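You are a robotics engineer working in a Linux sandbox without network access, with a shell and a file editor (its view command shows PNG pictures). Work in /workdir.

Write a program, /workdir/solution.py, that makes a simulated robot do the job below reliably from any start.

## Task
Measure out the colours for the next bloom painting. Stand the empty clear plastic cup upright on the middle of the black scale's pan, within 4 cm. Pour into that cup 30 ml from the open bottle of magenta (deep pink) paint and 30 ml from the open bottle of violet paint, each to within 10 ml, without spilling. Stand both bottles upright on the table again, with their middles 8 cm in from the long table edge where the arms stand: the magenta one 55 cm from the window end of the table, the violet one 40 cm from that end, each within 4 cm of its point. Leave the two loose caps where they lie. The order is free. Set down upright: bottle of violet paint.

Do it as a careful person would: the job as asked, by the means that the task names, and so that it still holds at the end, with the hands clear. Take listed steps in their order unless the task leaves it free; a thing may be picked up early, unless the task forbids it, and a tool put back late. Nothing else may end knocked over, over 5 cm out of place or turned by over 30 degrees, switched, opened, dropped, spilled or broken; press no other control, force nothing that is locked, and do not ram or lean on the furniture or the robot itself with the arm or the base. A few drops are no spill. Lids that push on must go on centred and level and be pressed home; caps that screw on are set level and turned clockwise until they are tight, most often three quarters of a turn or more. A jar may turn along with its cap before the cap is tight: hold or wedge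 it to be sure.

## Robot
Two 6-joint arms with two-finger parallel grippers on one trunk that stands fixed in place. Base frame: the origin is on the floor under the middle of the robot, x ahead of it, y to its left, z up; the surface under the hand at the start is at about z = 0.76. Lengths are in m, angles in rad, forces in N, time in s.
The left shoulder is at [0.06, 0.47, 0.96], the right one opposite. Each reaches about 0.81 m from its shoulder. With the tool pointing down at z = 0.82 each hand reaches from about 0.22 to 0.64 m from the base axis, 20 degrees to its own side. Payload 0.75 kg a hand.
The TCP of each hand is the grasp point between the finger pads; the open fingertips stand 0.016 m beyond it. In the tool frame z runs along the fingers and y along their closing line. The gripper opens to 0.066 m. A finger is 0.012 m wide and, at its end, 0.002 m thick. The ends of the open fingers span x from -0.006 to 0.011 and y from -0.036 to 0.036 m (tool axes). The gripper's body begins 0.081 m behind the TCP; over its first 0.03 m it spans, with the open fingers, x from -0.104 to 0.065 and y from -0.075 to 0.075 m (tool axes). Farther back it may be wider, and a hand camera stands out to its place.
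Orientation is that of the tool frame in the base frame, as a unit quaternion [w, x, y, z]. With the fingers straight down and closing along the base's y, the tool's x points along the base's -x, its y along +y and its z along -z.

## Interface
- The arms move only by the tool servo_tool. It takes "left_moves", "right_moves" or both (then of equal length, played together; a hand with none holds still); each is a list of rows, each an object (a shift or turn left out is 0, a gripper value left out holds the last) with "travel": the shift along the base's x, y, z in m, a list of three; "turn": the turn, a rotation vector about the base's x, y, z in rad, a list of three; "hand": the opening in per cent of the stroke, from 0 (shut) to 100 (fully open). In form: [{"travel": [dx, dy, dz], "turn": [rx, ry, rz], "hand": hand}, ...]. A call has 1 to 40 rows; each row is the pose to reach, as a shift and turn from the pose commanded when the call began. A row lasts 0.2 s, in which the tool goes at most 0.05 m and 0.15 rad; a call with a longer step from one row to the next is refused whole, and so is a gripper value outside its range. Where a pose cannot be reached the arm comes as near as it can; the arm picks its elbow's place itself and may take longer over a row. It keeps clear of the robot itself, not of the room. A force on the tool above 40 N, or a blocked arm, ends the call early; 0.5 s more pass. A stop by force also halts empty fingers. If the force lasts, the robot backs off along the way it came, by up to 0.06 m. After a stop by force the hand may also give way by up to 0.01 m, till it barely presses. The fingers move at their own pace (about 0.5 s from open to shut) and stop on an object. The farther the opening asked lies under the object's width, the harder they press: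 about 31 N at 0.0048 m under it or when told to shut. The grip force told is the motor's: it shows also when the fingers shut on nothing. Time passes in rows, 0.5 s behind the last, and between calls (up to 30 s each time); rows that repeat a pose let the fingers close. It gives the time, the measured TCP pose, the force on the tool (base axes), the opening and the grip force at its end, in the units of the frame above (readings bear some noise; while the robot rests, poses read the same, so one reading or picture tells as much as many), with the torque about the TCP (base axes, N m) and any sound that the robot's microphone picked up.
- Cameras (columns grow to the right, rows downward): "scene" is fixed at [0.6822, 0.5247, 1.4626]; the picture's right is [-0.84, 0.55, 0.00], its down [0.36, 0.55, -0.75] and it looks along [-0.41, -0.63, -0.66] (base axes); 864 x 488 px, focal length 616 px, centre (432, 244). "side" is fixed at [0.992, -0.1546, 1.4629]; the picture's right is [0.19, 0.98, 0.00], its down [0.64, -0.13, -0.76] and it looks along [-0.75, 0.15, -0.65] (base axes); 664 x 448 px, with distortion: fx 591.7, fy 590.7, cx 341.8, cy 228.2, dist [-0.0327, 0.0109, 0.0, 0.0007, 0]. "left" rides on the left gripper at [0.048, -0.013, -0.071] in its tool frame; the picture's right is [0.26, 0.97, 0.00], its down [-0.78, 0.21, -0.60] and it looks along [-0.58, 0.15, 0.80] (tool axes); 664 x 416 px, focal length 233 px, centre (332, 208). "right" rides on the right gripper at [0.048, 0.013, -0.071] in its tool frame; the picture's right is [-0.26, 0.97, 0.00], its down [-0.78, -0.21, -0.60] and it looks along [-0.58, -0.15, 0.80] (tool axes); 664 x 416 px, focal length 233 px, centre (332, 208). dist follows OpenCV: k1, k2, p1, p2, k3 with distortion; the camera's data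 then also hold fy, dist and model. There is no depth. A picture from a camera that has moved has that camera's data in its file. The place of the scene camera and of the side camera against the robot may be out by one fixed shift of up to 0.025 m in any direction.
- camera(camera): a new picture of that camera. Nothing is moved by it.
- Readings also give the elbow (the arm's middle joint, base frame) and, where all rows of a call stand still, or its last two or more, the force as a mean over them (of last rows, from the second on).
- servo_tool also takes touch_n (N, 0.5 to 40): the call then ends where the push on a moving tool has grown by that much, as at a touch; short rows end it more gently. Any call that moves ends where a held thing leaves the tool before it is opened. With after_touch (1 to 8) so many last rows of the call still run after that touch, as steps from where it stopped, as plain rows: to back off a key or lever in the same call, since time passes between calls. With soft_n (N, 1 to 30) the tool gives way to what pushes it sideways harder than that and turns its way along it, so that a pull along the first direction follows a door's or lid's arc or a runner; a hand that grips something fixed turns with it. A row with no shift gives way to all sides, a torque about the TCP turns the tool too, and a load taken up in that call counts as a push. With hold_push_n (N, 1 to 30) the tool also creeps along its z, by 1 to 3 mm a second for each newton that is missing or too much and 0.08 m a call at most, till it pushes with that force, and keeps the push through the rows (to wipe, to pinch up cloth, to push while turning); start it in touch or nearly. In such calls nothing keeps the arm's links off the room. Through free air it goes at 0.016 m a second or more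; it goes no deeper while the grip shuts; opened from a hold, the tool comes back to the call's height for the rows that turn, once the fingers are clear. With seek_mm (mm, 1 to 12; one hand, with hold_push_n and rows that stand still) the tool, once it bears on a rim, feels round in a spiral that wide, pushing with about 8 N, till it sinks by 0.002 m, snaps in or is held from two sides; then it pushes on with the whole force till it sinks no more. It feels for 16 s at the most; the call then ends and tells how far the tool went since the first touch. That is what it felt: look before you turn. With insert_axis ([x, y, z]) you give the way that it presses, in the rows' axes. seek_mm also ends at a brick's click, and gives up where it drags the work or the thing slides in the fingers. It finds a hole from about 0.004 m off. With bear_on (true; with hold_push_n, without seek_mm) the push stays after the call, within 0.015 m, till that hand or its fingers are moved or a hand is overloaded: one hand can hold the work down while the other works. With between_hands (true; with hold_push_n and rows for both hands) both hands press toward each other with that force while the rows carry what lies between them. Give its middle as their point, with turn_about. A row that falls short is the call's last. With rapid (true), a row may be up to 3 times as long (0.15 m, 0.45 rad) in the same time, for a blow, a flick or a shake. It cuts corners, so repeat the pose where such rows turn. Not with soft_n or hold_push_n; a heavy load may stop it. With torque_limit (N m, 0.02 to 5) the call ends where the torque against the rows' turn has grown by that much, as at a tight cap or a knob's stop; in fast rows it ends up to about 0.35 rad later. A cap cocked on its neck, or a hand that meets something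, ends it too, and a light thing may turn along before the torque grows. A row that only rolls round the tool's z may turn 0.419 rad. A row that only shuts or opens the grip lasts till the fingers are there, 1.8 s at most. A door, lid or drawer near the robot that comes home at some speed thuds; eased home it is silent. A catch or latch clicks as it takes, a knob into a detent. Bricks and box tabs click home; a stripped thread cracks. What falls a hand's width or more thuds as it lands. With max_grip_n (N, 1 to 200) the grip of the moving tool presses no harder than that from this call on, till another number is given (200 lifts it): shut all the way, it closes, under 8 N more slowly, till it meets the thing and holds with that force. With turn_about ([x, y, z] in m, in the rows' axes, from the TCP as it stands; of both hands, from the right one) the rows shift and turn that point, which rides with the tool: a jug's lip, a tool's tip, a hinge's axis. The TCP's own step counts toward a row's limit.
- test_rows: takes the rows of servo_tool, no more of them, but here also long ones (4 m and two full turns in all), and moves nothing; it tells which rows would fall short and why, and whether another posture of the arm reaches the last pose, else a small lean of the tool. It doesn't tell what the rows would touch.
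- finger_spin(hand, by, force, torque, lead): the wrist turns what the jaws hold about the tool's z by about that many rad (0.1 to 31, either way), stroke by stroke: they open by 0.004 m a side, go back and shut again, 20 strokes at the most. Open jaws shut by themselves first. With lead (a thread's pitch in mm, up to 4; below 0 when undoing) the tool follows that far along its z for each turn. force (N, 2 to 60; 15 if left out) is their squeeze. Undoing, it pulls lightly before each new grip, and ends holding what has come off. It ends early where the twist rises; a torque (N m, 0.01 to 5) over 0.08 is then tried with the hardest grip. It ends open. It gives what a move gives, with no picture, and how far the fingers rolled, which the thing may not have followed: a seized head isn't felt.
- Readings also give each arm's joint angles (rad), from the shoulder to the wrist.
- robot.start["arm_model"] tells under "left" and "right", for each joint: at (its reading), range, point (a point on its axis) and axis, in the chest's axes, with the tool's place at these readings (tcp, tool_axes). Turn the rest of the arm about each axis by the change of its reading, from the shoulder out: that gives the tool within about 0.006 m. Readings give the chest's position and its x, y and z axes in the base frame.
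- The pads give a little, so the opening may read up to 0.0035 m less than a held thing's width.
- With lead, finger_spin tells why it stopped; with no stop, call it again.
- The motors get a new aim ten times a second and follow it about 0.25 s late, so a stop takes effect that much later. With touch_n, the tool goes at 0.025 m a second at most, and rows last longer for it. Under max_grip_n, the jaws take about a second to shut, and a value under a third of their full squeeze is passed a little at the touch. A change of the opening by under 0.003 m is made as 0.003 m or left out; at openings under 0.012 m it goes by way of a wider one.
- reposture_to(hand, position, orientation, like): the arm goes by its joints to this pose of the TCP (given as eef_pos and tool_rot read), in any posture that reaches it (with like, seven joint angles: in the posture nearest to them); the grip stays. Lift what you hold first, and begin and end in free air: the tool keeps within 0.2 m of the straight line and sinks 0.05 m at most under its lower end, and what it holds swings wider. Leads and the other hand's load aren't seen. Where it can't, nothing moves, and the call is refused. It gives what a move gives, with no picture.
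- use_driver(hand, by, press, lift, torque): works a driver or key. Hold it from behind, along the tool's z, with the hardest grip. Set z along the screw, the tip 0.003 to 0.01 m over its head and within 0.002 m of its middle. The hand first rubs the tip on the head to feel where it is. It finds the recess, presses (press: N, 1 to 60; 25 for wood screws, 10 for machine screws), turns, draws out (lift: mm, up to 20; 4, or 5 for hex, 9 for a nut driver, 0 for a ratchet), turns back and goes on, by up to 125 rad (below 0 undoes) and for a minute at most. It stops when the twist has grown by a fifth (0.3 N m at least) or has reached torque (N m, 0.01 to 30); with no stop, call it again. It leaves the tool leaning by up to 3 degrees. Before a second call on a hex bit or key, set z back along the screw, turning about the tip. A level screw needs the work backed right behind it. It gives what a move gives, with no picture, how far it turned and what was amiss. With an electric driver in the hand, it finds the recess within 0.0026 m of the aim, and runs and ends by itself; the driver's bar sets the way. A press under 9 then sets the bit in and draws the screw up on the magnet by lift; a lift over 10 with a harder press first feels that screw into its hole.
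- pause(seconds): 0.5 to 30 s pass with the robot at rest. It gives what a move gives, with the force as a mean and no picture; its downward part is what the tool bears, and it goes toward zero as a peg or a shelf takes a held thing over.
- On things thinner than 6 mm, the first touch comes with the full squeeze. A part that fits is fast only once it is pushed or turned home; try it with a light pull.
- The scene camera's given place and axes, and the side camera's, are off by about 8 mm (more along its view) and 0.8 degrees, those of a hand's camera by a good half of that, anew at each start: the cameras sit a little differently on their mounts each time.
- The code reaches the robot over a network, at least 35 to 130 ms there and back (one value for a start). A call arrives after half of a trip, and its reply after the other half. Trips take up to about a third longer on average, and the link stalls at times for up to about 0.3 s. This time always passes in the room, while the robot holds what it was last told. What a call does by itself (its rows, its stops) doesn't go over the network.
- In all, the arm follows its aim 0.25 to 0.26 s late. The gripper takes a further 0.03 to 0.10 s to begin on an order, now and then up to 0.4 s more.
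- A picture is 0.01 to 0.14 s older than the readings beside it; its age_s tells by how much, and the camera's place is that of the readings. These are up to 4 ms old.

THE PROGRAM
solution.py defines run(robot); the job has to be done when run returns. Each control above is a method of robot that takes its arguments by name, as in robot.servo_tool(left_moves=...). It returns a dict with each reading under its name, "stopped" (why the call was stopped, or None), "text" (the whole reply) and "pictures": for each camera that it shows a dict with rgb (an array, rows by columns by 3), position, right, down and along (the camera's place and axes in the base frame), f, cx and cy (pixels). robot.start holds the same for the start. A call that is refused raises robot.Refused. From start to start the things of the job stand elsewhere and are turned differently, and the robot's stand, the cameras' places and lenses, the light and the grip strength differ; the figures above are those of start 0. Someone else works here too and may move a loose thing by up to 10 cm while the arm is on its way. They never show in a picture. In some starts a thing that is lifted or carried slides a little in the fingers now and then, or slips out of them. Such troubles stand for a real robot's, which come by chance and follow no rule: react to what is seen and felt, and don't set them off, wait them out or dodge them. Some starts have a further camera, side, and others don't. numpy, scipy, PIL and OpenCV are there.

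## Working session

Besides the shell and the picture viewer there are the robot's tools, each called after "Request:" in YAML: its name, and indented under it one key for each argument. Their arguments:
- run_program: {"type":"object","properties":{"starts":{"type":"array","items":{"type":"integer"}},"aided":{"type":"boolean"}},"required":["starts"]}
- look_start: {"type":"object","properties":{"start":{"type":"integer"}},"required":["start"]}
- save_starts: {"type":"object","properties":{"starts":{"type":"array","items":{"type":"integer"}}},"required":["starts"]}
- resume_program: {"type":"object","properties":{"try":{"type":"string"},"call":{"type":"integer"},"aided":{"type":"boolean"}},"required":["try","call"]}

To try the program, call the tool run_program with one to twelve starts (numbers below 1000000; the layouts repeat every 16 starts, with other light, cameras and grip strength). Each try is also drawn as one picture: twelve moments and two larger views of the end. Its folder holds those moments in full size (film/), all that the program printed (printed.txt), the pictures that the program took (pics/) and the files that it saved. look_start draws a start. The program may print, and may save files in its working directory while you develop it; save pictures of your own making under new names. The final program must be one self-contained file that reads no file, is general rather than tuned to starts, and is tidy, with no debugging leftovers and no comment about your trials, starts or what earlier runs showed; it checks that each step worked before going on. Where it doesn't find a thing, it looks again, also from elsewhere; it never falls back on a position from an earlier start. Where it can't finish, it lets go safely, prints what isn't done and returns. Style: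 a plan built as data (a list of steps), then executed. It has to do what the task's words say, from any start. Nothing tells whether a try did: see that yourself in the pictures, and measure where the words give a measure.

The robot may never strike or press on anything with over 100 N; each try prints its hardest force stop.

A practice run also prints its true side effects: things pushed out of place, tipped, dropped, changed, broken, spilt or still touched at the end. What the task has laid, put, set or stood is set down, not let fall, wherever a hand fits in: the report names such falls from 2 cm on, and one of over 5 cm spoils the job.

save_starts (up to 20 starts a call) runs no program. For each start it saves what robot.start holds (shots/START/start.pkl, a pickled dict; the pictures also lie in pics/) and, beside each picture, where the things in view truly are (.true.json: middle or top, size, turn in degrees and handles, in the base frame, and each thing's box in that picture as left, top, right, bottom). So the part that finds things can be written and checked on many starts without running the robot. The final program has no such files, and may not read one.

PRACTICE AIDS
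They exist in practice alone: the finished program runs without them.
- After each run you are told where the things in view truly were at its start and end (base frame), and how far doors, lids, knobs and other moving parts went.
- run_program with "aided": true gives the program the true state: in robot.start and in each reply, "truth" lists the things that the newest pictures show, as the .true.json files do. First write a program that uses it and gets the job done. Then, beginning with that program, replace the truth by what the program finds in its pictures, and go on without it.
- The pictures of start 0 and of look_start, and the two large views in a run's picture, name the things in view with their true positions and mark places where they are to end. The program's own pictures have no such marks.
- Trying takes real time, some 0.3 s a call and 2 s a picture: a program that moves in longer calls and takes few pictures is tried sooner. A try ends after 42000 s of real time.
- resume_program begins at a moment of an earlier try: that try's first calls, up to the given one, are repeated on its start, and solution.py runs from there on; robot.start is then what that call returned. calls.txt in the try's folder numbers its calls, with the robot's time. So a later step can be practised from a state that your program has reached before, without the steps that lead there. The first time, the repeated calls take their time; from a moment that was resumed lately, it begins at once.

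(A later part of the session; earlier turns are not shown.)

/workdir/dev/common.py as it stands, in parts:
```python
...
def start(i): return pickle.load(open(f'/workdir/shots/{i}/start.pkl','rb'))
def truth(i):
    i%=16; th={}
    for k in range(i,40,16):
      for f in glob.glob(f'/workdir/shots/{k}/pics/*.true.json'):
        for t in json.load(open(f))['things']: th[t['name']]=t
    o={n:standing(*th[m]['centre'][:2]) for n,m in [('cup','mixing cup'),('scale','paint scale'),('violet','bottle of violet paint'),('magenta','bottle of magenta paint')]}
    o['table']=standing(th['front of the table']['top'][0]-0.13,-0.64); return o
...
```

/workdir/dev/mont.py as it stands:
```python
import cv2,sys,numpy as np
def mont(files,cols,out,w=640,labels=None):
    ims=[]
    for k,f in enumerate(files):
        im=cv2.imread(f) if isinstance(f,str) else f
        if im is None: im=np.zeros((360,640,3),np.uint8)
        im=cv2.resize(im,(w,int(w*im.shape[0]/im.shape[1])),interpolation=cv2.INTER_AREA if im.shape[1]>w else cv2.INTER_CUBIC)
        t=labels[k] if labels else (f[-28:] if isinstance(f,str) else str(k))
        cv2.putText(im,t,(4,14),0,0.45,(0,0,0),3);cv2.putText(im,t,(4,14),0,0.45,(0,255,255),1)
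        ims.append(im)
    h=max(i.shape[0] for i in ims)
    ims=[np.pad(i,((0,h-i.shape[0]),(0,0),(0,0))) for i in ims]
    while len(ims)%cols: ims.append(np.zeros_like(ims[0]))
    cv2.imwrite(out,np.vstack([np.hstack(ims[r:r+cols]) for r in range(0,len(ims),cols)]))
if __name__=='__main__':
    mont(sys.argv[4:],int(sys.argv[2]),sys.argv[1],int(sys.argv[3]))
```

```bash
cd /workdir; ls; ls src dev runs; cat src/p1.py src/p2.py
```

```text
dev
pics
runs
shots
solution.py
src
start0
dev:
an1.py
an3.py
arm0.py
common.py
e1.py
e2.py
e3.py
kin.py
lib0.py
m1.png
m2.png
m3.png
mont.py
summ.py
t1.py
t2.py
t3.py

runs:
002_start0
003_start0
004_start0
005_start0
006_start0

src:
p1.py
p2.py
"""Stand the cup on the scale, weigh two paints into it and put the bottles in their places."""
import math
from collections import namedtuple

import cv2
import numpy as np
from scipy.ndimage import gaussian_filter1d
from scipy.spatial.transform import Rotation

# ------------------------------------------------------------------ the job

TABLE_Z = 0.76
SCALE_SIZE = (0.22, 0.17, 0.018)
PAN = np.array([0.018, 0.0, SCALE_SIZE[2]])          # in the scale's frame: x runs away from the display
DISPLAY = np.array([-0.086, 0.0, SCALE_SIZE[2]])
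DISPLAY_SIZE = (0.025, 0.061)
CUP_HEIGHT, CUP_RIM, CUP_FOOT = 0.071, 0.036, 0.025
BOTTLE_HEIGHT, BOTTLE_RADIUS = 0.148, 0.0255
UP = np.array([0.0, 0.0, 1.0])


class Trouble(Exception):
    """A step cannot be finished."""


# ----------------------------------------------------------------- geometry

Pose = namedtuple("Pose", "p R")


def turn(vector):
    return Rotation.from_rotvec(vector).as_matrix()


def turn_vector(R):
    return Rotation.from_matrix(R).as_rotvec()


def about(axis, angles):
    """Rotation matrices about the x (0), y (1) or z (2) axis."""
    angles = np.asarray(angles, float)
    return turn(angles.reshape(-1, 1) * np.eye(3)[axis]).reshape(angles.shape + (3, 3))


def unit(v):
    return v / np.maximum(np.linalg.norm(v, axis=-1, keepdims=True), 1e-9)


def standing(x, y, z=TABLE_Z, yaw=0.0):
    return Pose(np.array([x, y, z], float), about(2, yaw))


def placed(pose, points):
    return pose.p + np.asarray(points) @ pose.R.T


def chain(a, b):
    return Pose(a.p + a.R @ b.p, a.R @ b.R)


def inverse(a):
    return Pose(-a.R.T @ a.p, a.R.T)


def shifted(pose, shift):
    return Pose(pose.p + shift, pose.R)


def tool_pose(reading, hand):
    w, x, y, z = reading[hand + "_tool_rot"]
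    return Pose(np.array(reading[hand + "_eef_pos"], float), Rotation.from_quat([x, y, z, w]).as_matrix())


# ------------------------------------------------------------------- vision

PLATFORM_TOP, PLATFORM_FRONT = 0.833, 0.185          # the plate that the arms are bolted to


class View:
    """One picture as a pinhole camera, with the layers in which outlines are sought."""

    def __init__(self, name, picture, blockers=np.zeros((0, 4))):
        self.name, self.blockers = name, blockers
        axes = np.column_stack([picture[k] for k in ("right", "down", "along")])
        self.pose = Pose(np.array(picture["position"], float), Rotation.from_matrix(axes).as_matrix())
        self.focal = np.array([picture["f"], picture.get("fy") or picture["f"]], float)
        self.centre = np.array([picture["cx"], picture["cy"]], float) - 0.5
        rgb = np.ascontiguousarray(picture["rgb"])
        if picture.get("dist") is not None:
            K = np.array([[self.focal[0], 0, self.centre[0]], [0, self.focal[1], self.centre[1]], [0, 0, 1]])
            maps = cv2.initUndistortRectifyMap(K, np.array(picture["dist"], float), None, K, rgb.shape[1::-1], cv2.CV_32FC1)
            rgb = cv2.remap(rgb, *maps, cv2.INTER_LINEAR, borderMode=cv2.BORDER_REPLICATE)
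        self.rgb, self.size, self._layers = rgb, np.array(rgb.shape[1::-1]), {}

    def white(self):
        """The colour of the table and walls in this picture."""
        px = self.rgb[::4, ::4].reshape(-1, 3).astype(np.float32) + 1
        high, low = px.max(1), px.min(1)
        pale = px[(low > 0.7 * high) & (high < 252)]
        pale = pale if len(pale) > 50 else px
        level = pale.sum(1)
        return np.median(pale[level >= np.percentile(level, 80)], axis=0)

    def layer(self, name):
        if name not in self._layers:
            r, g, b = cv2.split(self.rgb.astype(np.float32) / self.white())
            if name == "grey":
                image = (r + g + b) / 3
            else:
                hue = np.degrees(np.arctan2(cv2.blur(b - g, (3, 3)), cv2.blur(r - g, (3, 3))))
                image = np.maximum(b - g, 0) * np.interp(hue, PAINT_HUES[name], [0, 1, 1, 0]).astype(np.float32)
            self._layers[name] = image
        return self._layers[name]

    def project(self, points):
        c = (points - self.pose.p) @ self.pose.R
        return c[..., :2] / np.maximum(c[..., 2:], 1e-3) * self.focal + self.centre

    def shows(self, pixels, border=3):
        return ((pixels >= border) & (pixels <= self.size - 1 - border)).all(-1)

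    def sample(self, layer, pixels):
        flat = np.clip(pixels, -1, 2000).astype(np.float32).reshape(-1, pixels.shape[-2], 2)
        values = cv2.remap(self.layer(layer), flat, None, cv2.INTER_LINEAR, borderMode=cv2.BORDER_REPLICATE)
        return values.reshape(pixels.shape[:-1])

    def hidden(self, points):
        """Which points lie behind the robot's plate or behind one of the blocking spheres."""
        eye = self.pose.p
        rays = points - eye
        reach = np.linalg.norm(rays, axis=1)
        to_centres = self.blockers[:, :3] - eye
        along = unit(rays) @ to_centres.T
        miss = (to_centres ** 2).sum(1) - along ** 2
        behind = ((miss < self.blockers[:, 3] ** 2) & (along > 0) & (along < reach[:, None])).any(1)
        share = (PLATFORM_TOP - eye[2]) / np.minimum(rays[:, 2], -1e-6)
        return behind | ((share > 0) & (share < 1) & (eye[0] + share * rays[:, 0] < PLATFORM_FRONT + 0.02))


PAINT_HUES = {"magenta": (7, 14, 38, 46), "violet": (38, 48, 84, 96)}   # degrees in the (R - G, B - G) plane

# A part is a convex body or, if open, a line with its inside on the left. Its outline shows in one layer:
# sign 1 where the inside is higher there, -1 where it is lower, 0 for either; contrast is a clear step.
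Part = namedtuple("Part", "points layer sign contrast count closed", defaults=(True,))
Outline = namedtuple("Outline", "part points normals")
Sighting = namedtuple("Sighting", "view name pose points pixels normals score")


def rings(profile):
    angles = np.linspace(0, 2 * math.pi, 36, endpoint=False)
    return np.array([[r * math.cos(a), r * math.sin(a), z] for r, z in profile for a in angles])


def slab(length, width, corner, heights, centre=(0, 0)):
    arc = rings([(corner, z) for z in heights])
    reach = np.array([length / 2 - corner, width / 2 - corner, 0])
    return arc + np.where(arc >= 0, reach, -reach) + [centre[0], centre[1], 0]


def bottle_shape(colour):
    body = rings([(0.0235, 0), (BOTTLE_RADIUS, 0.003), (BOTTLE_RADIUS, 0.112), (0.0225, 0.1185), (0.0135, 0.128)])
    neck = rings([(0.012, 0.128), (0.012, BOTTLE_HEIGHT)])
    return [Part(body, colour, 1, 0.07, 56), Part(neck, colour, 1, 0.07, 20)]


SHAPES = {
    "magenta": bottle_shape("magenta"),
    "violet": bottle_shape("violet"),
    "cup": [Part(rings([(CUP_FOOT, 0), (CUP_RIM, CUP_HEIGHT)]), "grey", 0, 0.07, 64)],
    "scale": [Part(slab(*SCALE_SIZE[:2], 0.02, (0.004, SCALE_SIZE[2])), "grey", -1, 0.2, 48),
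              Part(slab(*DISPLAY_SIZE, 0.0001, DISPLAY[2:], DISPLAY[:2]), "grey", 1, 0.15, 24)],
}


def outlines(view, parts, pose):
    """Evenly spread points on the silhouette of each part, with their outward normals in the picture."""
    found, hulls = [], []
    for part in parts:
        world = placed(pose, part.points)
        if ((world - view.pose.p) @ view.pose.R[:, 2]).min() < 0.015:
            continue
        pixels = view.project(world)
        order = np.arange(len(pixels))
        if part.closed:
            order = cv2.convexHull(pixels.astype(np.float32), returnPoints=False)[:, 0]
            order = np.append(order, order[0])
        steps = np.diff(pixels[order], axis=0)
        run = np.concatenate([[0], np.cumsum(np.linalg.norm(steps, axis=1) + 1e-9)])
        at = np.interp((np.arange(part.count) + 0.5) / part.count * run[-1], run, np.arange(len(run)))
        i = at.astype(int)
        points = part.points[order[i]] + (at - i)[:, None] * (part.points[order[i + 1]] - part.points[order[i]])
        found.append(Outline(part, points, unit(steps[i])[:, ::-1] * [1, -1]))
        hulls.append(pixels[order].astype(np.float32))
    visible = []
    for own, (part, points, normals) in enumerate(found):
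        world = placed(pose, points)
        keep = ~view.hidden(world)
        for other, hull in enumerate(hulls):
            if other != own and part.closed and found[other].part.sign == part.sign:
                keep &= [cv2.pointPolygonTest(hull, tuple(uv), True) < -1 for uv in view.project(world).tolist()]
        if keep.any():
            visible.append(Outline(part, points[keep], normals[keep]))
    return visible


def step_strength(part, inside, outside):
    step = (inside - outside) / part.contrast
    return np.abs(step) if part.sign == 0 else step * part.sign


def outline_scores(view, parts, pose, shifts, gap=2.0):
    """How much of the outline shows (0 to 1) when the thing is shifted by each of the shifts."""
    total, count = np.zeros(len(shifts)), np.zeros(len(shifts))
    for part, points, normals in outlines(view, parts, pose):
        pixels = view.project(placed(pose, points) + shifts[:, None])
        seen = view.shows(pixels)
        inside, outside = (view.sample(part.layer, pixels + side * gap * normals) for side in (-1, 1))
        total += (np.clip(step_strength(part, inside, outside), -0.5, 1) * seen).sum(1)
        count += seen.sum(1)
    return total / np.maximum(count, 0.6 * sum(part.count for part in parts))


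def edge_matches(view, parts, pose, reach):
    """For the outline's points, the nearest clear edge within reach pixels: points, pixels and normals."""
    matches = [(np.zeros((0, 3)), np.zeros((0, 2)), np.zeros((0, 2)))]
    offsets = np.arange(-reach - 2, reach + 2.1, 0.5)
    for part, points, normals in outlines(view, parts, pose):
        pixels = view.project(placed(pose, points))
        line = pixels[:, None] + offsets[:, None] * normals[:, None]
        across = (normals[:, ::-1] * [1, -1])[:, None]
        profile = gaussian_filter1d(sum(view.sample(part.layer, line + k * across) for k in (-1, 0, 1)) / 3, 1.2, axis=1)
        strength = step_strength(part, profile[:, :-6], profile[:, 6:])
        middle = strength[:, 1:-1]
        peaks = (middle >= strength[:, :-2]) & (middle > strength[:, 2:]) & (middle > 0.4)
        merit = peaks * np.sqrt(np.clip(middle, 0, 4)) * np.exp(-0.5 * (offsets[4:-4] / reach) ** 2)
        best, rows = merit.argmax(1), np.arange(len(points))
        before, top, after = (strength[rows, best + k] for k in range(3))
        offset = offsets[best + 4] + 0.25 * (before - after) / np.minimum(before - 2 * top + after, -1e-6)
        edges = pixels + offset[:, None] * normals
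        good = (merit.max(1) > 0) & view.shows(edges) & view.shows(pixels)
        matches.append((points[good], edges[good], normals[good]))
    return [np.concatenate(column) for column in zip(*matches)]


def doubt(xy=0.0, z=0.0, tilt=0.0, yaw=0.0):
    """Standard deviations of a pose (turn, then shift); tilt and yaw are in degrees."""
    return np.maximum([math.radians(tilt), math.radians(tilt), math.radians(yaw), xy, xy, z], 1e-6)


def adjust(sightings, things, cameras=None, rounds=6, start=None):
    """Poses of things and cameras that best explain the sightings.

    things maps names and cameras maps views to (expected pose, doubt); other views count as exact."""
    priors = {**things, **(cameras or {})}
    poses = {key: pose for key, (pose, _) in priors.items()}
    poses.update(start or {})
    slot = {key: slice(6 * k, 6 * k + 6) for k, key in enumerate(priors)}
    sigma = np.concatenate([spread for _, spread in priors.values()])
    for k in range(rounds):
        H = np.eye(len(sigma))
        g = np.concatenate([np.concatenate([turn_vector(poses[key].R @ pose.R.T), poses[key].p - pose.p])
                            for key, (pose, _) in priors.items()]) / sigma
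        for s in sightings:
            thing, camera = poses[s.name], poses.get(s.view, s.view.pose)
            world = placed(thing, s.points)
            c = (world - camera.p) @ camera.R
            depth = np.maximum(c[:, 2:], 1e-3)
            error = ((c[:, :2] / depth * s.view.focal + s.view.centre - s.pixels) * s.normals).sum(1)
            pull = s.normals * s.view.focal / depth
            pull = np.column_stack([pull, -(pull * c[:, :2] / depth).sum(1)]) @ camera.R.T
            J = np.zeros((len(world), len(sigma)))
            J[:, slot[s.name]] = np.hstack([np.cross(world - thing.p, pull), pull])
            if s.view in slot:
                J[:, slot[s.view]] = -np.hstack([np.cross(world - camera.p, pull), pull])
            J *= sigma
            weight = 0.5 / (1 + (error / (1.2 * 1.6 ** max(rounds - 3 - k, 0))) ** 2)
            H += J.T @ (J * weight[:, None])
            g += J.T @ (error * weight)
        change = -np.linalg.solve(H, g) * sigma
        for key, part in slot.items():
            poses[key] = Pose(poses[key].p + change[part][3:], turn(change[part][:3]) @ poses[key].R)
    return poses


def fit(view, name, pose, spread, reaches=(7, 4, 2.5), parts=None):
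    """Settles a thing's outline on the edges in one picture."""
    parts = parts or SHAPES[name]
    prior = {name: (pose, spread)}
    for reach in reaches:
        sighting = Sighting(view, name, pose, *edge_matches(view, parts, pose, reach), 0.0)
        pose = adjust([sighting], prior, rounds=4, start={name: pose})[name]
    points, pixels, normals = edge_matches(view, parts, pose, 2)
    score = float(outline_scores(view, parts, pose, np.zeros((1, 3)), 1.5)[0])
    return Sighting(view, name, pose, points, pixels, normals, score)


def square(half, step):
    ticks = np.arange(-half, half + 1e-9, step)
    return np.array([[x, y, 0] for x in ticks for y in ticks])


def search(view, name, guess, radius, spread, keep=3):
    """The best fits of a thing that stands within radius of the guess, best first."""
    cell = 0.04
    distance = np.linalg.norm(guess.p - view.pose.p)
    shifts = square(cell / 2, float(np.clip(3 * distance / view.focal[0], 0.002, 0.004)))
    hits = []
    for centre in square(cell * math.ceil(radius / cell - 0.5), cell):
        pose = shifted(guess, centre)
        if np.linalg.norm(centre) <= radius + cell / 2 and view.shows(view.project(placed(pose, SHAPES[name][0].points)), -20).any():
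            scores = outline_scores(view, SHAPES[name], pose, shifts)
            hits.append((scores.max(), shifted(pose, shifts[scores.argmax()])))
    hits.sort(key=lambda hit: -hit[0])
    return sorted((fit(view, name, pose, spread) for score, pose in hits[:keep] if score > 0.15), key=lambda s: -s.score)
```

```bash
cd /workdir; cat dev/common.py dev/lib0.py dev/kin.py dev/arm0.py dev/t3.py dev/e3.py
```

```text
import pickle,json,glob,sys,time,os
sys.path.insert(0,'/workdir/dev')
for f in sorted(glob.glob('/workdir/src/p*.py')): exec(compile(open(f).read(),f,'exec'))
from mont import mont
np.set_printoptions(suppress=True,linewidth=200,precision=3)
def start(i): return pickle.load(open(f'/workdir/shots/{i}/start.pkl','rb'))
def truth(i):
    i%=16; th={}
    for k in range(i,40,16):
      for f in glob.glob(f'/workdir/shots/{k}/pics/*.true.json'):
        for t in json.load(open(f))['things']: th[t['name']]=t
    o={n:standing(*th[m]['centre'][:2]) for n,m in [('cup','mixing cup'),('scale','paint scale'),('violet','bottle of violet paint'),('magenta','bottle of magenta paint')]}
    o['table']=standing(th['front of the table']['top'][0]-0.13,-0.64); return o
def pic(path):
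    d=json.load(open(path.replace('.png','.json'))); d['rgb']=cv2.imread(path)[:,:,::-1].copy(); return d
def draw(view,sightings,k=3,crop=True,pad=15,shapes={}):
    im=cv2.resize(view.rgb[:,:,::-1],None,fx=k,fy=k,interpolation=cv2.INTER_CUBIC); allp=[]
    for s in sightings:
        for o in outlines(view,shapes.get(s.name) or SHAPES[s.name],s.pose):
            for u in view.project(placed(s.pose,o.points)):
                if abs(u).max()<3000: cv2.circle(im,tuple(((u+.5)*k).astype(int)),1,(0,255,0),-1); allp.append(u)
        for u in s.pixels: cv2.circle(im,tuple(((u+.5)*k).astype(int)),1,(0,0,255),-1)
    if crop and allp:
        a=np.clip(np.min(allp,0)-pad,0,view.size-20);b=np.clip(np.max(allp,0)+pad,20,view.size); c=(a+b)/2; h=(b-a).max()/2
        im=cv2.getRectSubPix(im,(int(2*h*k),int(2*h*k)),tuple(c*k))
    return im
import math, time, pickle
import numpy as np, cv2
from scipy.spatial.transform import Rotation as Rot
UP=np.array([0,0,1.])
def rv(v): return Rot.from_rotvec(v).as_matrix()
def tov(R): return Rot.from_matrix(R).as_rotvec()
def quat2R(q): return Rot.from_quat([q[1],q[2],q[3],q[0]]).as_matrix()
def R2quat(R):
    x,y,z,w=Rot.from_matrix(R).as_quat(); return [w,x,y,z]
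def aim(yaw,pitch,roll=0.):
    z=np.array([math.cos(pitch)*math.cos(yaw),math.cos(pitch)*math.sin(yaw),-math.sin(pitch)])
    y=np.array([-math.sin(yaw),math.cos(yaw),0.])
    return np.column_stack([np.cross(y,z),y,z])@rv([0,0,roll])
D=math.radians
class Rig:
    def __init__(s,robot):
        s.robot=robot; s.last=robot.start; s.log=[]; s.n=0
        s.cmd={h:s.pose(h) for h in('left','right')}
        s.truth={}; s.note(robot.start,'start')
    def note(s,r,what):
        for t in r.get('truth') or []:
            if isinstance(t,dict): s.truth[t['name']]=t
        e={k:v for k,v in r.items() if k!='pictures'}; e['what']=what
        e['cmd']={h:(p.copy(),R.copy()) for h,(p,R) in s.cmd.items()}
        e['pictures']={c:{**{k:v for k,v in p.items() if k!='rgb'},'png':cv2.imencode('.png',p['rgb'][:,:,::-1])[1]} for c,p in (r.get('pictures') or {}).items()}
        s.log.append(e)
        if 'left_eef_pos' in r: s.last=r
        return r
    def save(s): pickle.dump(s.log,open('log.pkl','wb'))
    def pose(s,h): return np.array(s.last[h+'_eef_pos']),quat2R(s.last[h+'_tool_rot'])
    def cam(s,c,what=''):
        return s.note(s.robot.camera(camera=c),'cam '+c+' '+what)
    def rows(s,h,poses,hand=None,what='',**kw):
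        for k in range(0,len(poses),40):
            p0,R0=s.cmd[h]; ch=poses[k:k+40]
            rows=[{'travel':(p-p0).tolist(),'turn':tov(R@R0.T).tolist()} for p,R in ch]
            if hand is not None: rows[0]['hand']=hand
            r=s.robot.servo_tool(**{h+'_moves':rows},**kw)
            s.cmd[h]=ch[-1]; s.note(r,'move '+h+' '+what)
            p,R=s.pose(h)
            print(f"{r['time_s']:.1f} {h} {what} err",np.round((p-s.cmd[h][0])*1000,1),np.round(np.degrees(tov(R@s.cmd[h][1].T)),1),'q',np.round(r[h+'_joint angles'],2),'F',r[h+'_force'],r[h+'_moment'],r[h+'_opening'],r[h+'_grip_force'],r['stopped'],list(r.get('pictures') or []))
            if 'out of reach' in r['text']: print([l for l in r['text'].split('\n') if 'reach' in l])
            if r['stopped']: print(r['text']); s.cmd[h]=(p,R); break
        return r
    def go(s,h,p,R=None,v=0.03,w=0.1,**kw):
        p0,R0=s.cmd[h]; R=R0 if R is None else R; p=np.array(p,float)
        d=tov(R@R0.T); n=max(1,int(math.ceil(1.5*max(np.linalg.norm(p-p0)/v,np.linalg.norm(d)/w))))
        u=np.arange(1,n+1)/n; u=3*u*u-2*u**3
        return s.rows(h,[(p0+(p-p0)*a,rv(d*a)@R0) for a in u],**kw)
    def grip(s,h,hand,n=3,**kw): return s.rows(h,[s.cmd[h]]*n,hand=hand,what='grip',**kw)
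    def repost(s,h,p,R,like=None):
        kw={'like':list(like)} if like is not None else {}
        r=s.robot.reposture_to(hand=h,position=list(map(float,p)),orientation=R2quat(R),**kw)
        s.cmd[h]=(np.array(p,float),R); s.note(r,'repost'); pp,RR=s.pose(h)
        print(f"{r['time_s']:.1f} repost",np.round((pp-p)*1000,1),np.round(np.degrees(tov(RR@R.T)),1),np.round(r[h+'_joint angles'],2),r['stopped'])
        return r
L1,L2,L3,A0=math.hypot(.3,.06),.3,.2,math.atan2(.3,.06)
LINK=np.array([[0,0,1.],[0,1,0],[-1,0,0]])
SG={'left':-1,'right':1}
def Rx(a): return rv([a,0,0])
def Ry(a): return rv([0,a,0])
def Rz(a): return rv([0,0,a])
def sh(h): return np.array([.06,-.47*SG[h],.96])
def fk(h,q):
    s=SG[h]; H=Rz(s*q[0]); F=H@Ry(q[1]+q[2]-math.pi/2)
    W=sh(h)+L1*(H@Ry(q[1]-A0))[:,0]+L2*F[:,0]
    T=F@Rx(s*q[3])@Ry(q[4])@Rx(s*q[5])@LINK
    return W+L3*T[:,2],T
def ik(h,p,R,near):
    s=SG[h]; d=p-L3*R[:,2]-sh(h); hd=math.atan2(d[1],d[0]); r=math.hypot(d[0],d[1]); L=np.linalg.norm(d)
    a=math.atan2(d[2],r)+math.acos(np.clip((L1*L1+L*L-L2*L2)/(2*L1*L),-1,1))
    b=math.atan2(d[2]-L1*math.sin(a),r-L1*math.cos(a))
    M=(Rz(hd)@Ry(-b)).T@R@LINK.T
    best=None
    for f in(1,-1):
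        w=f*math.acos(np.clip(M[0,0],-1,1)); r_=math.atan2(f*M[1,0],-f*M[2,0]); t=math.atan2(f*M[0,1],f*M[0,2])
        q=np.array([s*hd,A0-a,math.pi/2-b-(A0-a),s*r_,w,s*t])
        if best is None or abs(q-near).sum()<abs(best-near).sum(): best=q
    return best
def q6(e,h): return np.delete(np.array(e[h+'_joint angles']),2)
FRIC=np.array([.007,.020,.008,.004,.005,.006])
class Rig2(Rig):
    def __init__(s,robot):
        super().__init__(robot)
        s.qc={h:q6(s.last,h) for h in SG}; s.sag={h:np.array([0,.003,.02,0,-.01,0]) for h in SG}; s.dir={h:np.zeros(6) for h in SG}
        s.cmd={h:fk(h,s.qc[h]) for h in SG}
    def q(s,h): return q6(s.last,h)
    def follow(s,h,qs,**kw):
        prev=s.q(h); out=[]; d=s.dir[h]
        for q in qs:
            dq=q-prev; d=np.clip(d+dq/0.002,-1,1); prev=q
            out.append(q-s.sag[h]+FRIC*d)
        # subdivide
        full=[]; a=s.qc[h]
        for b in out:
            pa,Ra=fk(h,a); pb,Rb=fk(h,b); n=int(max(np.linalg.norm(pb-pa)/.045,np.linalg.norm(tov(Rb@Ra.T))/.14))+1
            full+=[a+(b-a)*(k+1)/n for k in range(n)]; a=b
        r=s.rows(h,[fk(h,q) for q in full],**kw)
        s.qc[h]=full[-1]; s.dir[h]=d
        pm,Rm=s.pose(h); pd,Rd=fk(h,qs[-1])
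        err=s.q(h)-qs[-1]
        s.log[-1].update(qdes=qs[-1],qcmd=full[-1],dir=d.copy(),side=h)
        print('    vs goal',np.round((pm-pd)*1e3,1),np.round(np.degrees(tov(Rm@Rd.T)),1),np.round(err*1e3))
        if abs(err).max()<0.06: s.sag[h]=s.sag[h]+np.where(abs(d)>0.99,0.7*err,0)
        return r
    def line(s,h,p,R=None,v=0.03,w=0.1,**kw):
        q=s.q(h); p0,R0=fk(h,q); R=R0 if R is None else R; p=np.array(p,float)
        d=tov(R@R0.T); n=max(2,int(math.ceil(1.5*max(np.linalg.norm(p-p0)/v,np.linalg.norm(d)/w))))
        u=np.arange(1,n+1)/n; u=3*u*u-2*u**3; qs=[]
        for a in u: q=ik(h,p0+(p-p0)*a,rv(d*a)@R0,q); qs.append(q)
        return s.follow(h,qs,**kw)
    def poses(s,h,ps,**kw):
        q=s.q(h); qs=[]
        for p,R in ps: q=ik(h,p,R,q); qs.append(q)
        return s.follow(h,qs,**kw)
    def jmove(s,h,q1,w=0.1,**kw):
        q0=s.q(h); n=max(2,int(1.5*abs(q1-q0).max()/w)); u=np.arange(1,n+1)/n; u=3*u*u-2*u**3
        return s.follow(h,[q0+(q1-q0)*a for a in u],**kw)
    def repo(s,h,q):
        p,R=fk(h,q); r=s.repost(h,p,R,like=np.insert(q,2,0).tolist()); s.qc[h]=np.array(q); s.dir[h]=np.zeros(6); print('   q-qc',np.round((s.q(h)-q)*1e3)); return r
exec(open('/workdir/dev/common.py').read())
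from scipy.optimize import least_squares
def toolview(s,h,p=None):
    v=View(h,p or s['pictures'][h]); t=tool_pose(s,h); v.pose=chain(inverse(t),v.pose); v.hidden=lambda p:np.zeros(len(p),bool); return v
def lines(th,h,w):
    xa,ya,xb,di,dn,df=th; out=[]
    for sg in(-1,1):
        near=(sg<0)==(h=='left')
        A=np.array([xa,sg*(w+ya),.016]);B=np.array([xb,sg*w,.016])
        O=A+([.0035,sg*dn,-.022] if near else [.003,sg*df,-.022]); I=B+[di,0,-.035]
        L=np.array([O,A,B,I]); out.append(L if sg<0 else L[::-1])
    return out
def parts(th,h,w): return [Part(L,'grey',-1,0.15,36,False) for L in lines(th,h,w)]
th=np.array([.0075,.0003,-.0012,-.008,.0147,.018])
t=np.arange(-.012,.0121,.002); G=np.array(np.meshgrid(t,t,t)).reshape(3,-1).T
data=[(toolview(start(i),h),h,0.033,i) for i in range(40) for h in('left','right')]
L=pickle.load(open('runs/002_start0/log.pkl','rb')); last=None; extra=[]
for e in L:
    if 'left_eef_pos' in e: last=e
    if 'left' in e['pictures'] and last['left_opening']>0.03:
        p=dict(e['pictures']['left']); p['rgb']=cv2.imdecode(p['png'],1)[:,:,::-1]; extra.append((toolview(last,'left',p),'left',last['left_opening']/2,0))
for it in range(3):
    S=[]
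    for v,h,w,i in data+extra:
        P=parts(th,h,w); o=standing(0,0,0); sc=outline_scores(v,P,o,G,3)-(G**2).sum(1)*300
        S.append(fit(v,'f',shifted(o,G[sc.argmax()]),doubt(.01,.01),parts=P))
    good=[k for k in range(len(S)) if S[k].score>0.6]
    def res(x):
        r=[]
        for j,k in enumerate(good):
            v,h,w,i=(data+extra)[k]; sh=x[6+3*j:9+3*j]; px=S[k].pixels; d=[]
            for Ln in lines(x[:6],h,w):
                u=v.project(Ln+sh)
                for a,b in zip(u[:-1],u[1:]):
                    e=unit(b-a); tt=np.clip((px-a)@e,0,np.linalg.norm(b-a)); q=px-a-tt[:,None]*e; d.append(np.linalg.norm(q,axis=1)*np.sign(q@[e[1],-e[0]]))
            d=np.array(d); r.append(d[abs(d).argmin(0),np.arange(len(px))]); r.append(sh/.005)
        return np.concatenate(r)
    from scipy.sparse import lil_matrix
    n=[len(S[k].pixels)+3 for k in good]; sp=lil_matrix((sum(n),6+3*len(good))); sp[:,:6]=1; a=0
    for j,m in enumerate(n): sp[a:a+m,6+3*j:9+3*j]=1; a+=m
    r=least_squares(res,np.concatenate([th]+[S[k].pose.p for k in good]),loss='soft_l1',jac_sparsity=sp,x_scale=1e-3,max_nfev=15)
    th=r.x[:6]; sh=r.x[6:].reshape(-1,3)
    print(it,len(good),th*1e3,'rms',np.median(abs(r.fun)),'mean',sh.mean(0)*1e3,'sd',sh.std(0)*1e3)
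print(np.sort([s.score for s in S]).round(2))
print(np.array([S[0].pose.p]+[s.pose.p for s in S[80:]])*1e3); print(abs(sh).max(0))
def run(robot):
    g=Rig2(robot)
    try: body(g)
    finally: g.save()
def T(g,n): t=g.truth[n]; print('      TRUE',n,t['centre'],t['tilt'],t['foot_top_z'],{k:v for k,v in t.items() if k not in('name','centre','tilt','foot_top_z','size','yaw')}); return np.array(t['centre'])
def body(g):
    V='bottle of violet paint'
    g.sag['right']=np.array([0,.01,.02,0,0.01,0])
    g.line('left',[0.23,0.12,0.90],aim(D(-90),D(75)),what='observe'); g.cam('left'); g.cam('scene')
    cup=T(g,'mixing cup'); b=T(g,V)
    p,R=g.pose('right'); ct=R.T@(b-p); bt=R.T@UP; print('centre in tool',ct,bt)
    mouth=ct+0.074*bt
    yaw=D(45); phi=math.asin(-R[2,2]); a=np.array([math.cos(yaw),math.sin(yaw),0]); d=np.array([-a[1],a[0],0])
    R0=aim(yaw,phi); off=np.array([-0.004,0.004,0.018])
    def pose(th):
        Rr=rv(-a*th)@R0
        h=np.interp(th,[0,D(45),D(60),D(80),D(90)],[0.11,0.08,0.062,0.047,0.042])
        back=np.interp(th,[0,D(50)],[0.1,0.008])
        m=np.array([cup[0],cup[1],0.849+h])-d*back+off
        return m-Rr@mouth,Rr
    g.line('right',*pose(0),what='carry'); g.cam('right'); g.cam('scene'); T(g,V)
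    g.poses('right',[pose(D(t)) for t in np.arange(2,72,3)],what='55'); 
    for th in [72,76,80,84,86,88,90,92,94,96,98]:
        g.poses('right',[pose(D(th-1)),pose(D(th))],what=str(th)); g.cam('left',str(th)); c=T(g,V)
        p,R=g.pose('right'); ax=R@bt; tt=D(g.truth[V]['tilt']); hz=np.array([ax[0],ax[1],0]); hz/=np.linalg.norm(hz)
        m=c+0.074*(hz*math.sin(tt)+UP*math.cos(tt)); print('     read tilt',round(math.degrees(math.acos(ax[2])),1),g.truth[V]['tilt'],'mouth-cup',((m-cup)*1e3).round(), 'model-true',((p+R@mouth-m)*1e3).round())
        if th<=84: off[:2]+=0.7*(cup-d*0.008-m)[:2]
        if th>=84:
          for k in range(2):
            g.note(g.robot.pause(seconds=1.0),'pause'); g.cam('left',str(th)+'b')
        if th in(90,96): g.cam('right'); g.cam('scene'); g.cam('side')
    for k in range(2):
        g.note(g.robot.pause(seconds=1.5),'pause'); g.cam('left',str(th)+'c')
    g.poses('right',[pose(D(t)) for t in np.arange(93,60,-5)],what='back'); g.cam('left','end'); g.cam('scene')
    print(g.log[-1]['truth'][0])
```

View /workdir/start0/pics/000_scene.png

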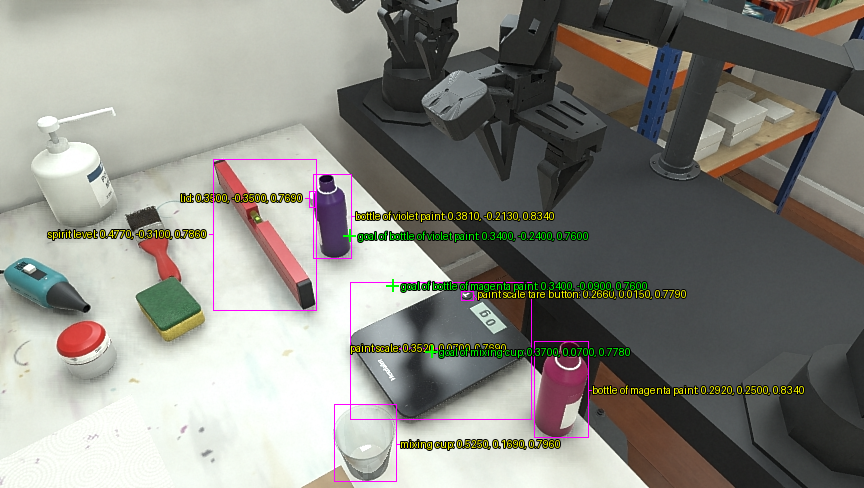

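```bash
cd /workdir; python3 - <<'E'
exec(open('dev/common.py').read())
ims=[]
for i in range(0,12):
    s=start(i)
    ims.append(s['pictures']['scene']['rgb'][:,:,::-1])
rows=[np.hstack([cv2.resize(im,(576,326),interpolation=cv2.INTER_AREA) for im in ims[k:k+3]]) for k in range(0,12,3)]
cv2.imwrite('dev/m1.png',np.vstack(rows))
for i in range(40):
    s=start(i); t=truth(i)
    print(i,{k:(np.round(p['position'],2).tolist(),p['rgb'].shape[:2],round(p['f'])) for k,p in s['pictures'].items() if k in('scene','side')}, np.round(s['left_eef_pos'],2),np.round(s['right_eef_pos'],2), 'edge',t['table'].p[0].round(3))
E
```

```text
0 {'scene': ([0.68, 0.52, 1.46], (488, 864), 616), 'side': ([0.99, -0.15, 1.46], (448, 664), 592)} [0.31 0.16 1.1 ] [ 0.26 -0.13  1.1 ] edge 0.26
1 {'scene': ([0.8, -0.41, 1.58], (488, 864), 484), 'side': ([1.25, 0.1, 1.78], (448, 664), 593)} [0.38 0.28 1.06] [ 0.28 -0.06  1.08] edge 0.26
2 {'scene': ([0.75, 0.52, 1.38], (488, 864), 653), 'side': ([0.76, -0.47, 1.51], (448, 664), 438)} [0.31 0.17 1.11] [ 0.28 -0.06  1.1 ] edge 0.21
3 {'scene': ([0.79, -0.44, 1.55], (488, 864), 490), 'side': ([0.73, 0.49, 1.55], (448, 664), 555)} [0.28 0.21 1.12] [ 0.28 -0.07  1.09] edge 0.26
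4 {'scene': ([0.84, -0.31, 1.56], (488, 864), 556), 'side': ([1.17, -0.48, 2.23], (448, 664), 593)} [0.31 0.18 1.07] [ 0.27 -0.1   1.07] edge 0.21
5 {'scene': ([0.55, -0.57, 1.58], (488, 864), 455), 'side': ([0.78, 0.17, 1.65], (448, 664), 496)} [0.36 0.21 1.04] [ 0.27 -0.09  1.07] edge 0.26
6 {'scene': ([0.81, 0.28, 1.61], (488, 864), 634), 'side': ([1.1, -0.23, 1.87], (448, 664), 593)} [0.32 0.16 1.04] [ 0.28 -0.06  1.09] edge 0.26
7 {'scene': ([0.86, -0.47, 1.48], (488, 864), 517), 'side': ([0.67, 0.98, 1.68], (448, 664), 593)} [0.34 0.25 1.09] [ 0.28 -0.09  1.09] edge 0.26
8 {'scene': ([0.68, 0.66, 1.38], (488, 864), 626), 'side': ([1.0, -0.36, 1.38], (448, 664), 593)} [0.3  0.2  1.12] [ 0.34 -0.1   1.04] edge 0.26
9 {'scene': ([0.9, -0.47, 1.42], (488, 864), 510), 'side': ([0.85, 0.29, 1.59], (448, 664), 526)} [0.34 0.24 1.04] [ 0.34 -0.1   1.04] edge 0.26
10 {'scene': ([0.89, -0.17, 1.62], (488, 864), 573), 'side': ([0.75, 0.53, 1.52], (448, 664), 513)} [0.27 0.23 1.14] [ 0.28 -0.07  1.07] edge 0.26
11 {'scene': ([0.89, -0.08, 1.63], (488, 864), 612), 'side': ([0.69, 0.6, 1.5], (448, 664), 451)} [0.27 0.23 1.17] [ 0.34 -0.1   1.04] edge 0.26
12 {'scene': ([0.61, -0.55, 1.58], (488, 864), 454), 'side': ([0.94, 0.34, 1.44], (448, 664), 582)} [0.37 0.2  1.04] [ 0.34 -0.11  1.04] edge 0.26
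13 {'scene': ([1.18, -0.4, 1.74], (488, 864), 670), 'side': ([0.96, 0.26, 1.53], (448, 664), 593)} [0.31 0.18 1.07] [ 0.29 -0.05  1.09] edge 0.26
14 {'scene': ([0.91, -0.46, 1.44], (488, 864), 501), 'side': ([0.82, 0.63, 1.44], (448, 664), 520)} [0.33 0.26 1.13] [ 0.28 -0.07  1.08] edge 0.26
15 {'scene': ([0.73, 0.85, 1.73], (488, 864), 670), 'side': ([0.96, 0.21, 1.51], (448, 664), 586)} [0.31 0.16 1.04] [ 0.29 -0.05  1.08] edge 0.26
16 {'scene': ([0.88, -0.04, 1.59], (488, 864), 670), 'side': ([0.87, 0.51, 1.87], (448, 664), 593)} [0.33 0.13 1.04] [ 0.32 -0.15  1.04] edge 0.26
17 {'scene': ([1.17, -0.25, 1.82], (488, 864), 670), 'side': ([0.95, 0.37, 1.48], (448, 664), 593)} [0.3  0.19 1.12] [ 0.29 -0.03  1.04] edge 0.26
18 {'scene': ([0.82, -0.39, 1.5], (488, 864), 517), 'side': ([0.62, 0.52, 1.5], (448, 664), 516)} [0.35 0.22 1.04] [ 0.34 -0.09  1.04] edge 0.21
19 {'scene': ([-0.36, 0.39, 1.4], (488, 864), 670), 'side': ([1.36, -0.17, 1.56], (448, 664), 593)} [0.4  0.28 1.04] [ 0.34 -0.08  1.04] edge 0.26
20 {'scene': ([0.99, -0.04, 1.96], (488, 864), 670), 'side': ([0.68, 0.37, 1.64], (448, 664), 529)} [0.31 0.17 1.07] [ 0.28 -0.08  1.06] edge 0.21
21 {'scene': ([1.05, -0.16, 1.37], (488, 864), 641), 'side': ([0.44, 0.7, 1.37], (448, 664), 527)} [0.32 0.14 1.04] [ 0.28 -0.06  1.09] edge 0.26
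22 {'scene': ([0.96, 0.09, 1.52], (488, 864), 670), 'side': ([0.56, 1.09, 2.12], (448, 664), 593)} [0.3  0.19 1.12] [ 0.35 -0.05  1.03] edge 0.26
23 {'scene': ([0.93, -0.04, 1.62], (488, 864), 670), 'side': ([1.3, -0.51, 2.17], (448, 664), 593)} [0.3  0.18 1.09] [ 0.35 -0.07  1.04] edge 0.26
24 {'scene': ([0.73, 0.47, 1.56], (488, 864), 527), 'side': ([1.17, -0.28, 1.8], (448, 664), 593)} [0.36 0.22 1.07] [ 0.35 -0.06  1.04] edge 0.26
25 {'scene': ([0.8, 0.49, 1.49], (488, 864), 591), 'side': ([0.3, 0.97, 1.71], (448, 664), 593)} [0.29 0.2  1.12] [ 0.29 -0.03  1.06] edge 0.26
26 {'scene': ([0.8, -0.43, 1.56], (488, 864), 486), 'side': ([0.94, 0.7, 1.77], (448, 664), 593)} [0.39 0.31 1.07] [ 0.28 -0.07  1.07] edge 0.26
27 {'scene': ([0.97, 0.44, 1.38], (488, 864), 615), 'side': ([0.97, -0.42, 1.39], (448, 664), 580)} [0.36 0.22 1.04] [ 0.28 -0.06  1.1 ] edge 0.26
28 {'scene': ([1.26, 0.33, 1.64], (488, 864), 670), 'side': ([0.61, 0.64, 1.45], (448, 664), 495)} [0.34 0.24 1.08] [ 0.34 -0.11  1.04] edge 0.26
29 {'scene': ([1.15, -0.4, 1.78], (488, 864), 670), 'side': ([0.94, 0.24, 1.55], (448, 664), 593)} [0.3  0.18 1.09] [ 0.34 -0.08  1.04] edge 0.26
30 {'scene': ([0.91, -0.07, 1.65], (488, 864), 621), 'side': ([1.22, 0.66, 2.22], (448, 664), 593)} [0.42 0.32 1.06] [ 0.35 -0.06  1.04] edge 0.26
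31 {'scene': ([1.03, 0.66, 1.71], (488, 864), 670), 'side': ([1.06, -0.04, 1.41], (448, 664), 579)} [0.35 0.23 1.07] [ 0.35 -0.07  1.03] edge 0.26
32 {'scene': ([0.73, -0.45, 1.57], (488, 864), 521), 'side': ([0.73, 0.36, 1.58], (448, 664), 509)} [0.31 0.18 1.12] [ 0.32 -0.15  1.04] edge 0.26
33 {'scene': ([0.9, -0.38, 1.5], (488, 864), 511), 'side': ([-0.31, 0.42, 1.51], (448, 664), 593)} [0.29 0.2  1.12] [ 0.35 -0.07  1.04] edge 0.26
34 {'scene': ([1.24, -0.5, 2.15], (488, 864), 670), 'side': ([0.79, 0.15, 1.61], (448, 664), 534)} [0.35 0.23 1.09] [ 0.28 -0.07  1.09] edge 0.21
35 {'scene': ([-0.28, 0.34, 1.53], (488, 864), 670), 'side': ([0.65, 0.58, 1.53], (448, 664), 496)} [0.29 0.21 1.13] [ 0.35 -0.07  1.04] edge 0.26
36 {'scene': ([0.9, -0.28, 1.5], (488, 864), 577), 'side': ([1.32, -0.46, 2.11], (448, 664), 593)} [0.37 0.2  1.04] [ 0.28 -0.08  1.06] edge 0.21
37 {'scene': ([0.71, 0.44, 1.55], (488, 864), 542), 'side': ([0.94, -0.23, 1.51], (448, 664), 557)} [0.32 0.16 1.08] [ 0.33 -0.13  1.04] edge 0.26
38 {'scene': ([0.96, -0.07, 1.52], (488, 864), 651), 'side': ([1.01, 0.6, 1.75], (448, 664), 593)} [0.4  0.3  1.06] [ 0.34 -0.1   1.04] edge 0.26
39 {'scene': ([0.42, 0.78, 1.44], (488, 864), 593), 'side': ([0.98, -0.35, 1.44], (448, 664), 593)} [0.3  0.18 1.09] [ 0.29 -0.04  1.08] edge 0.26
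```

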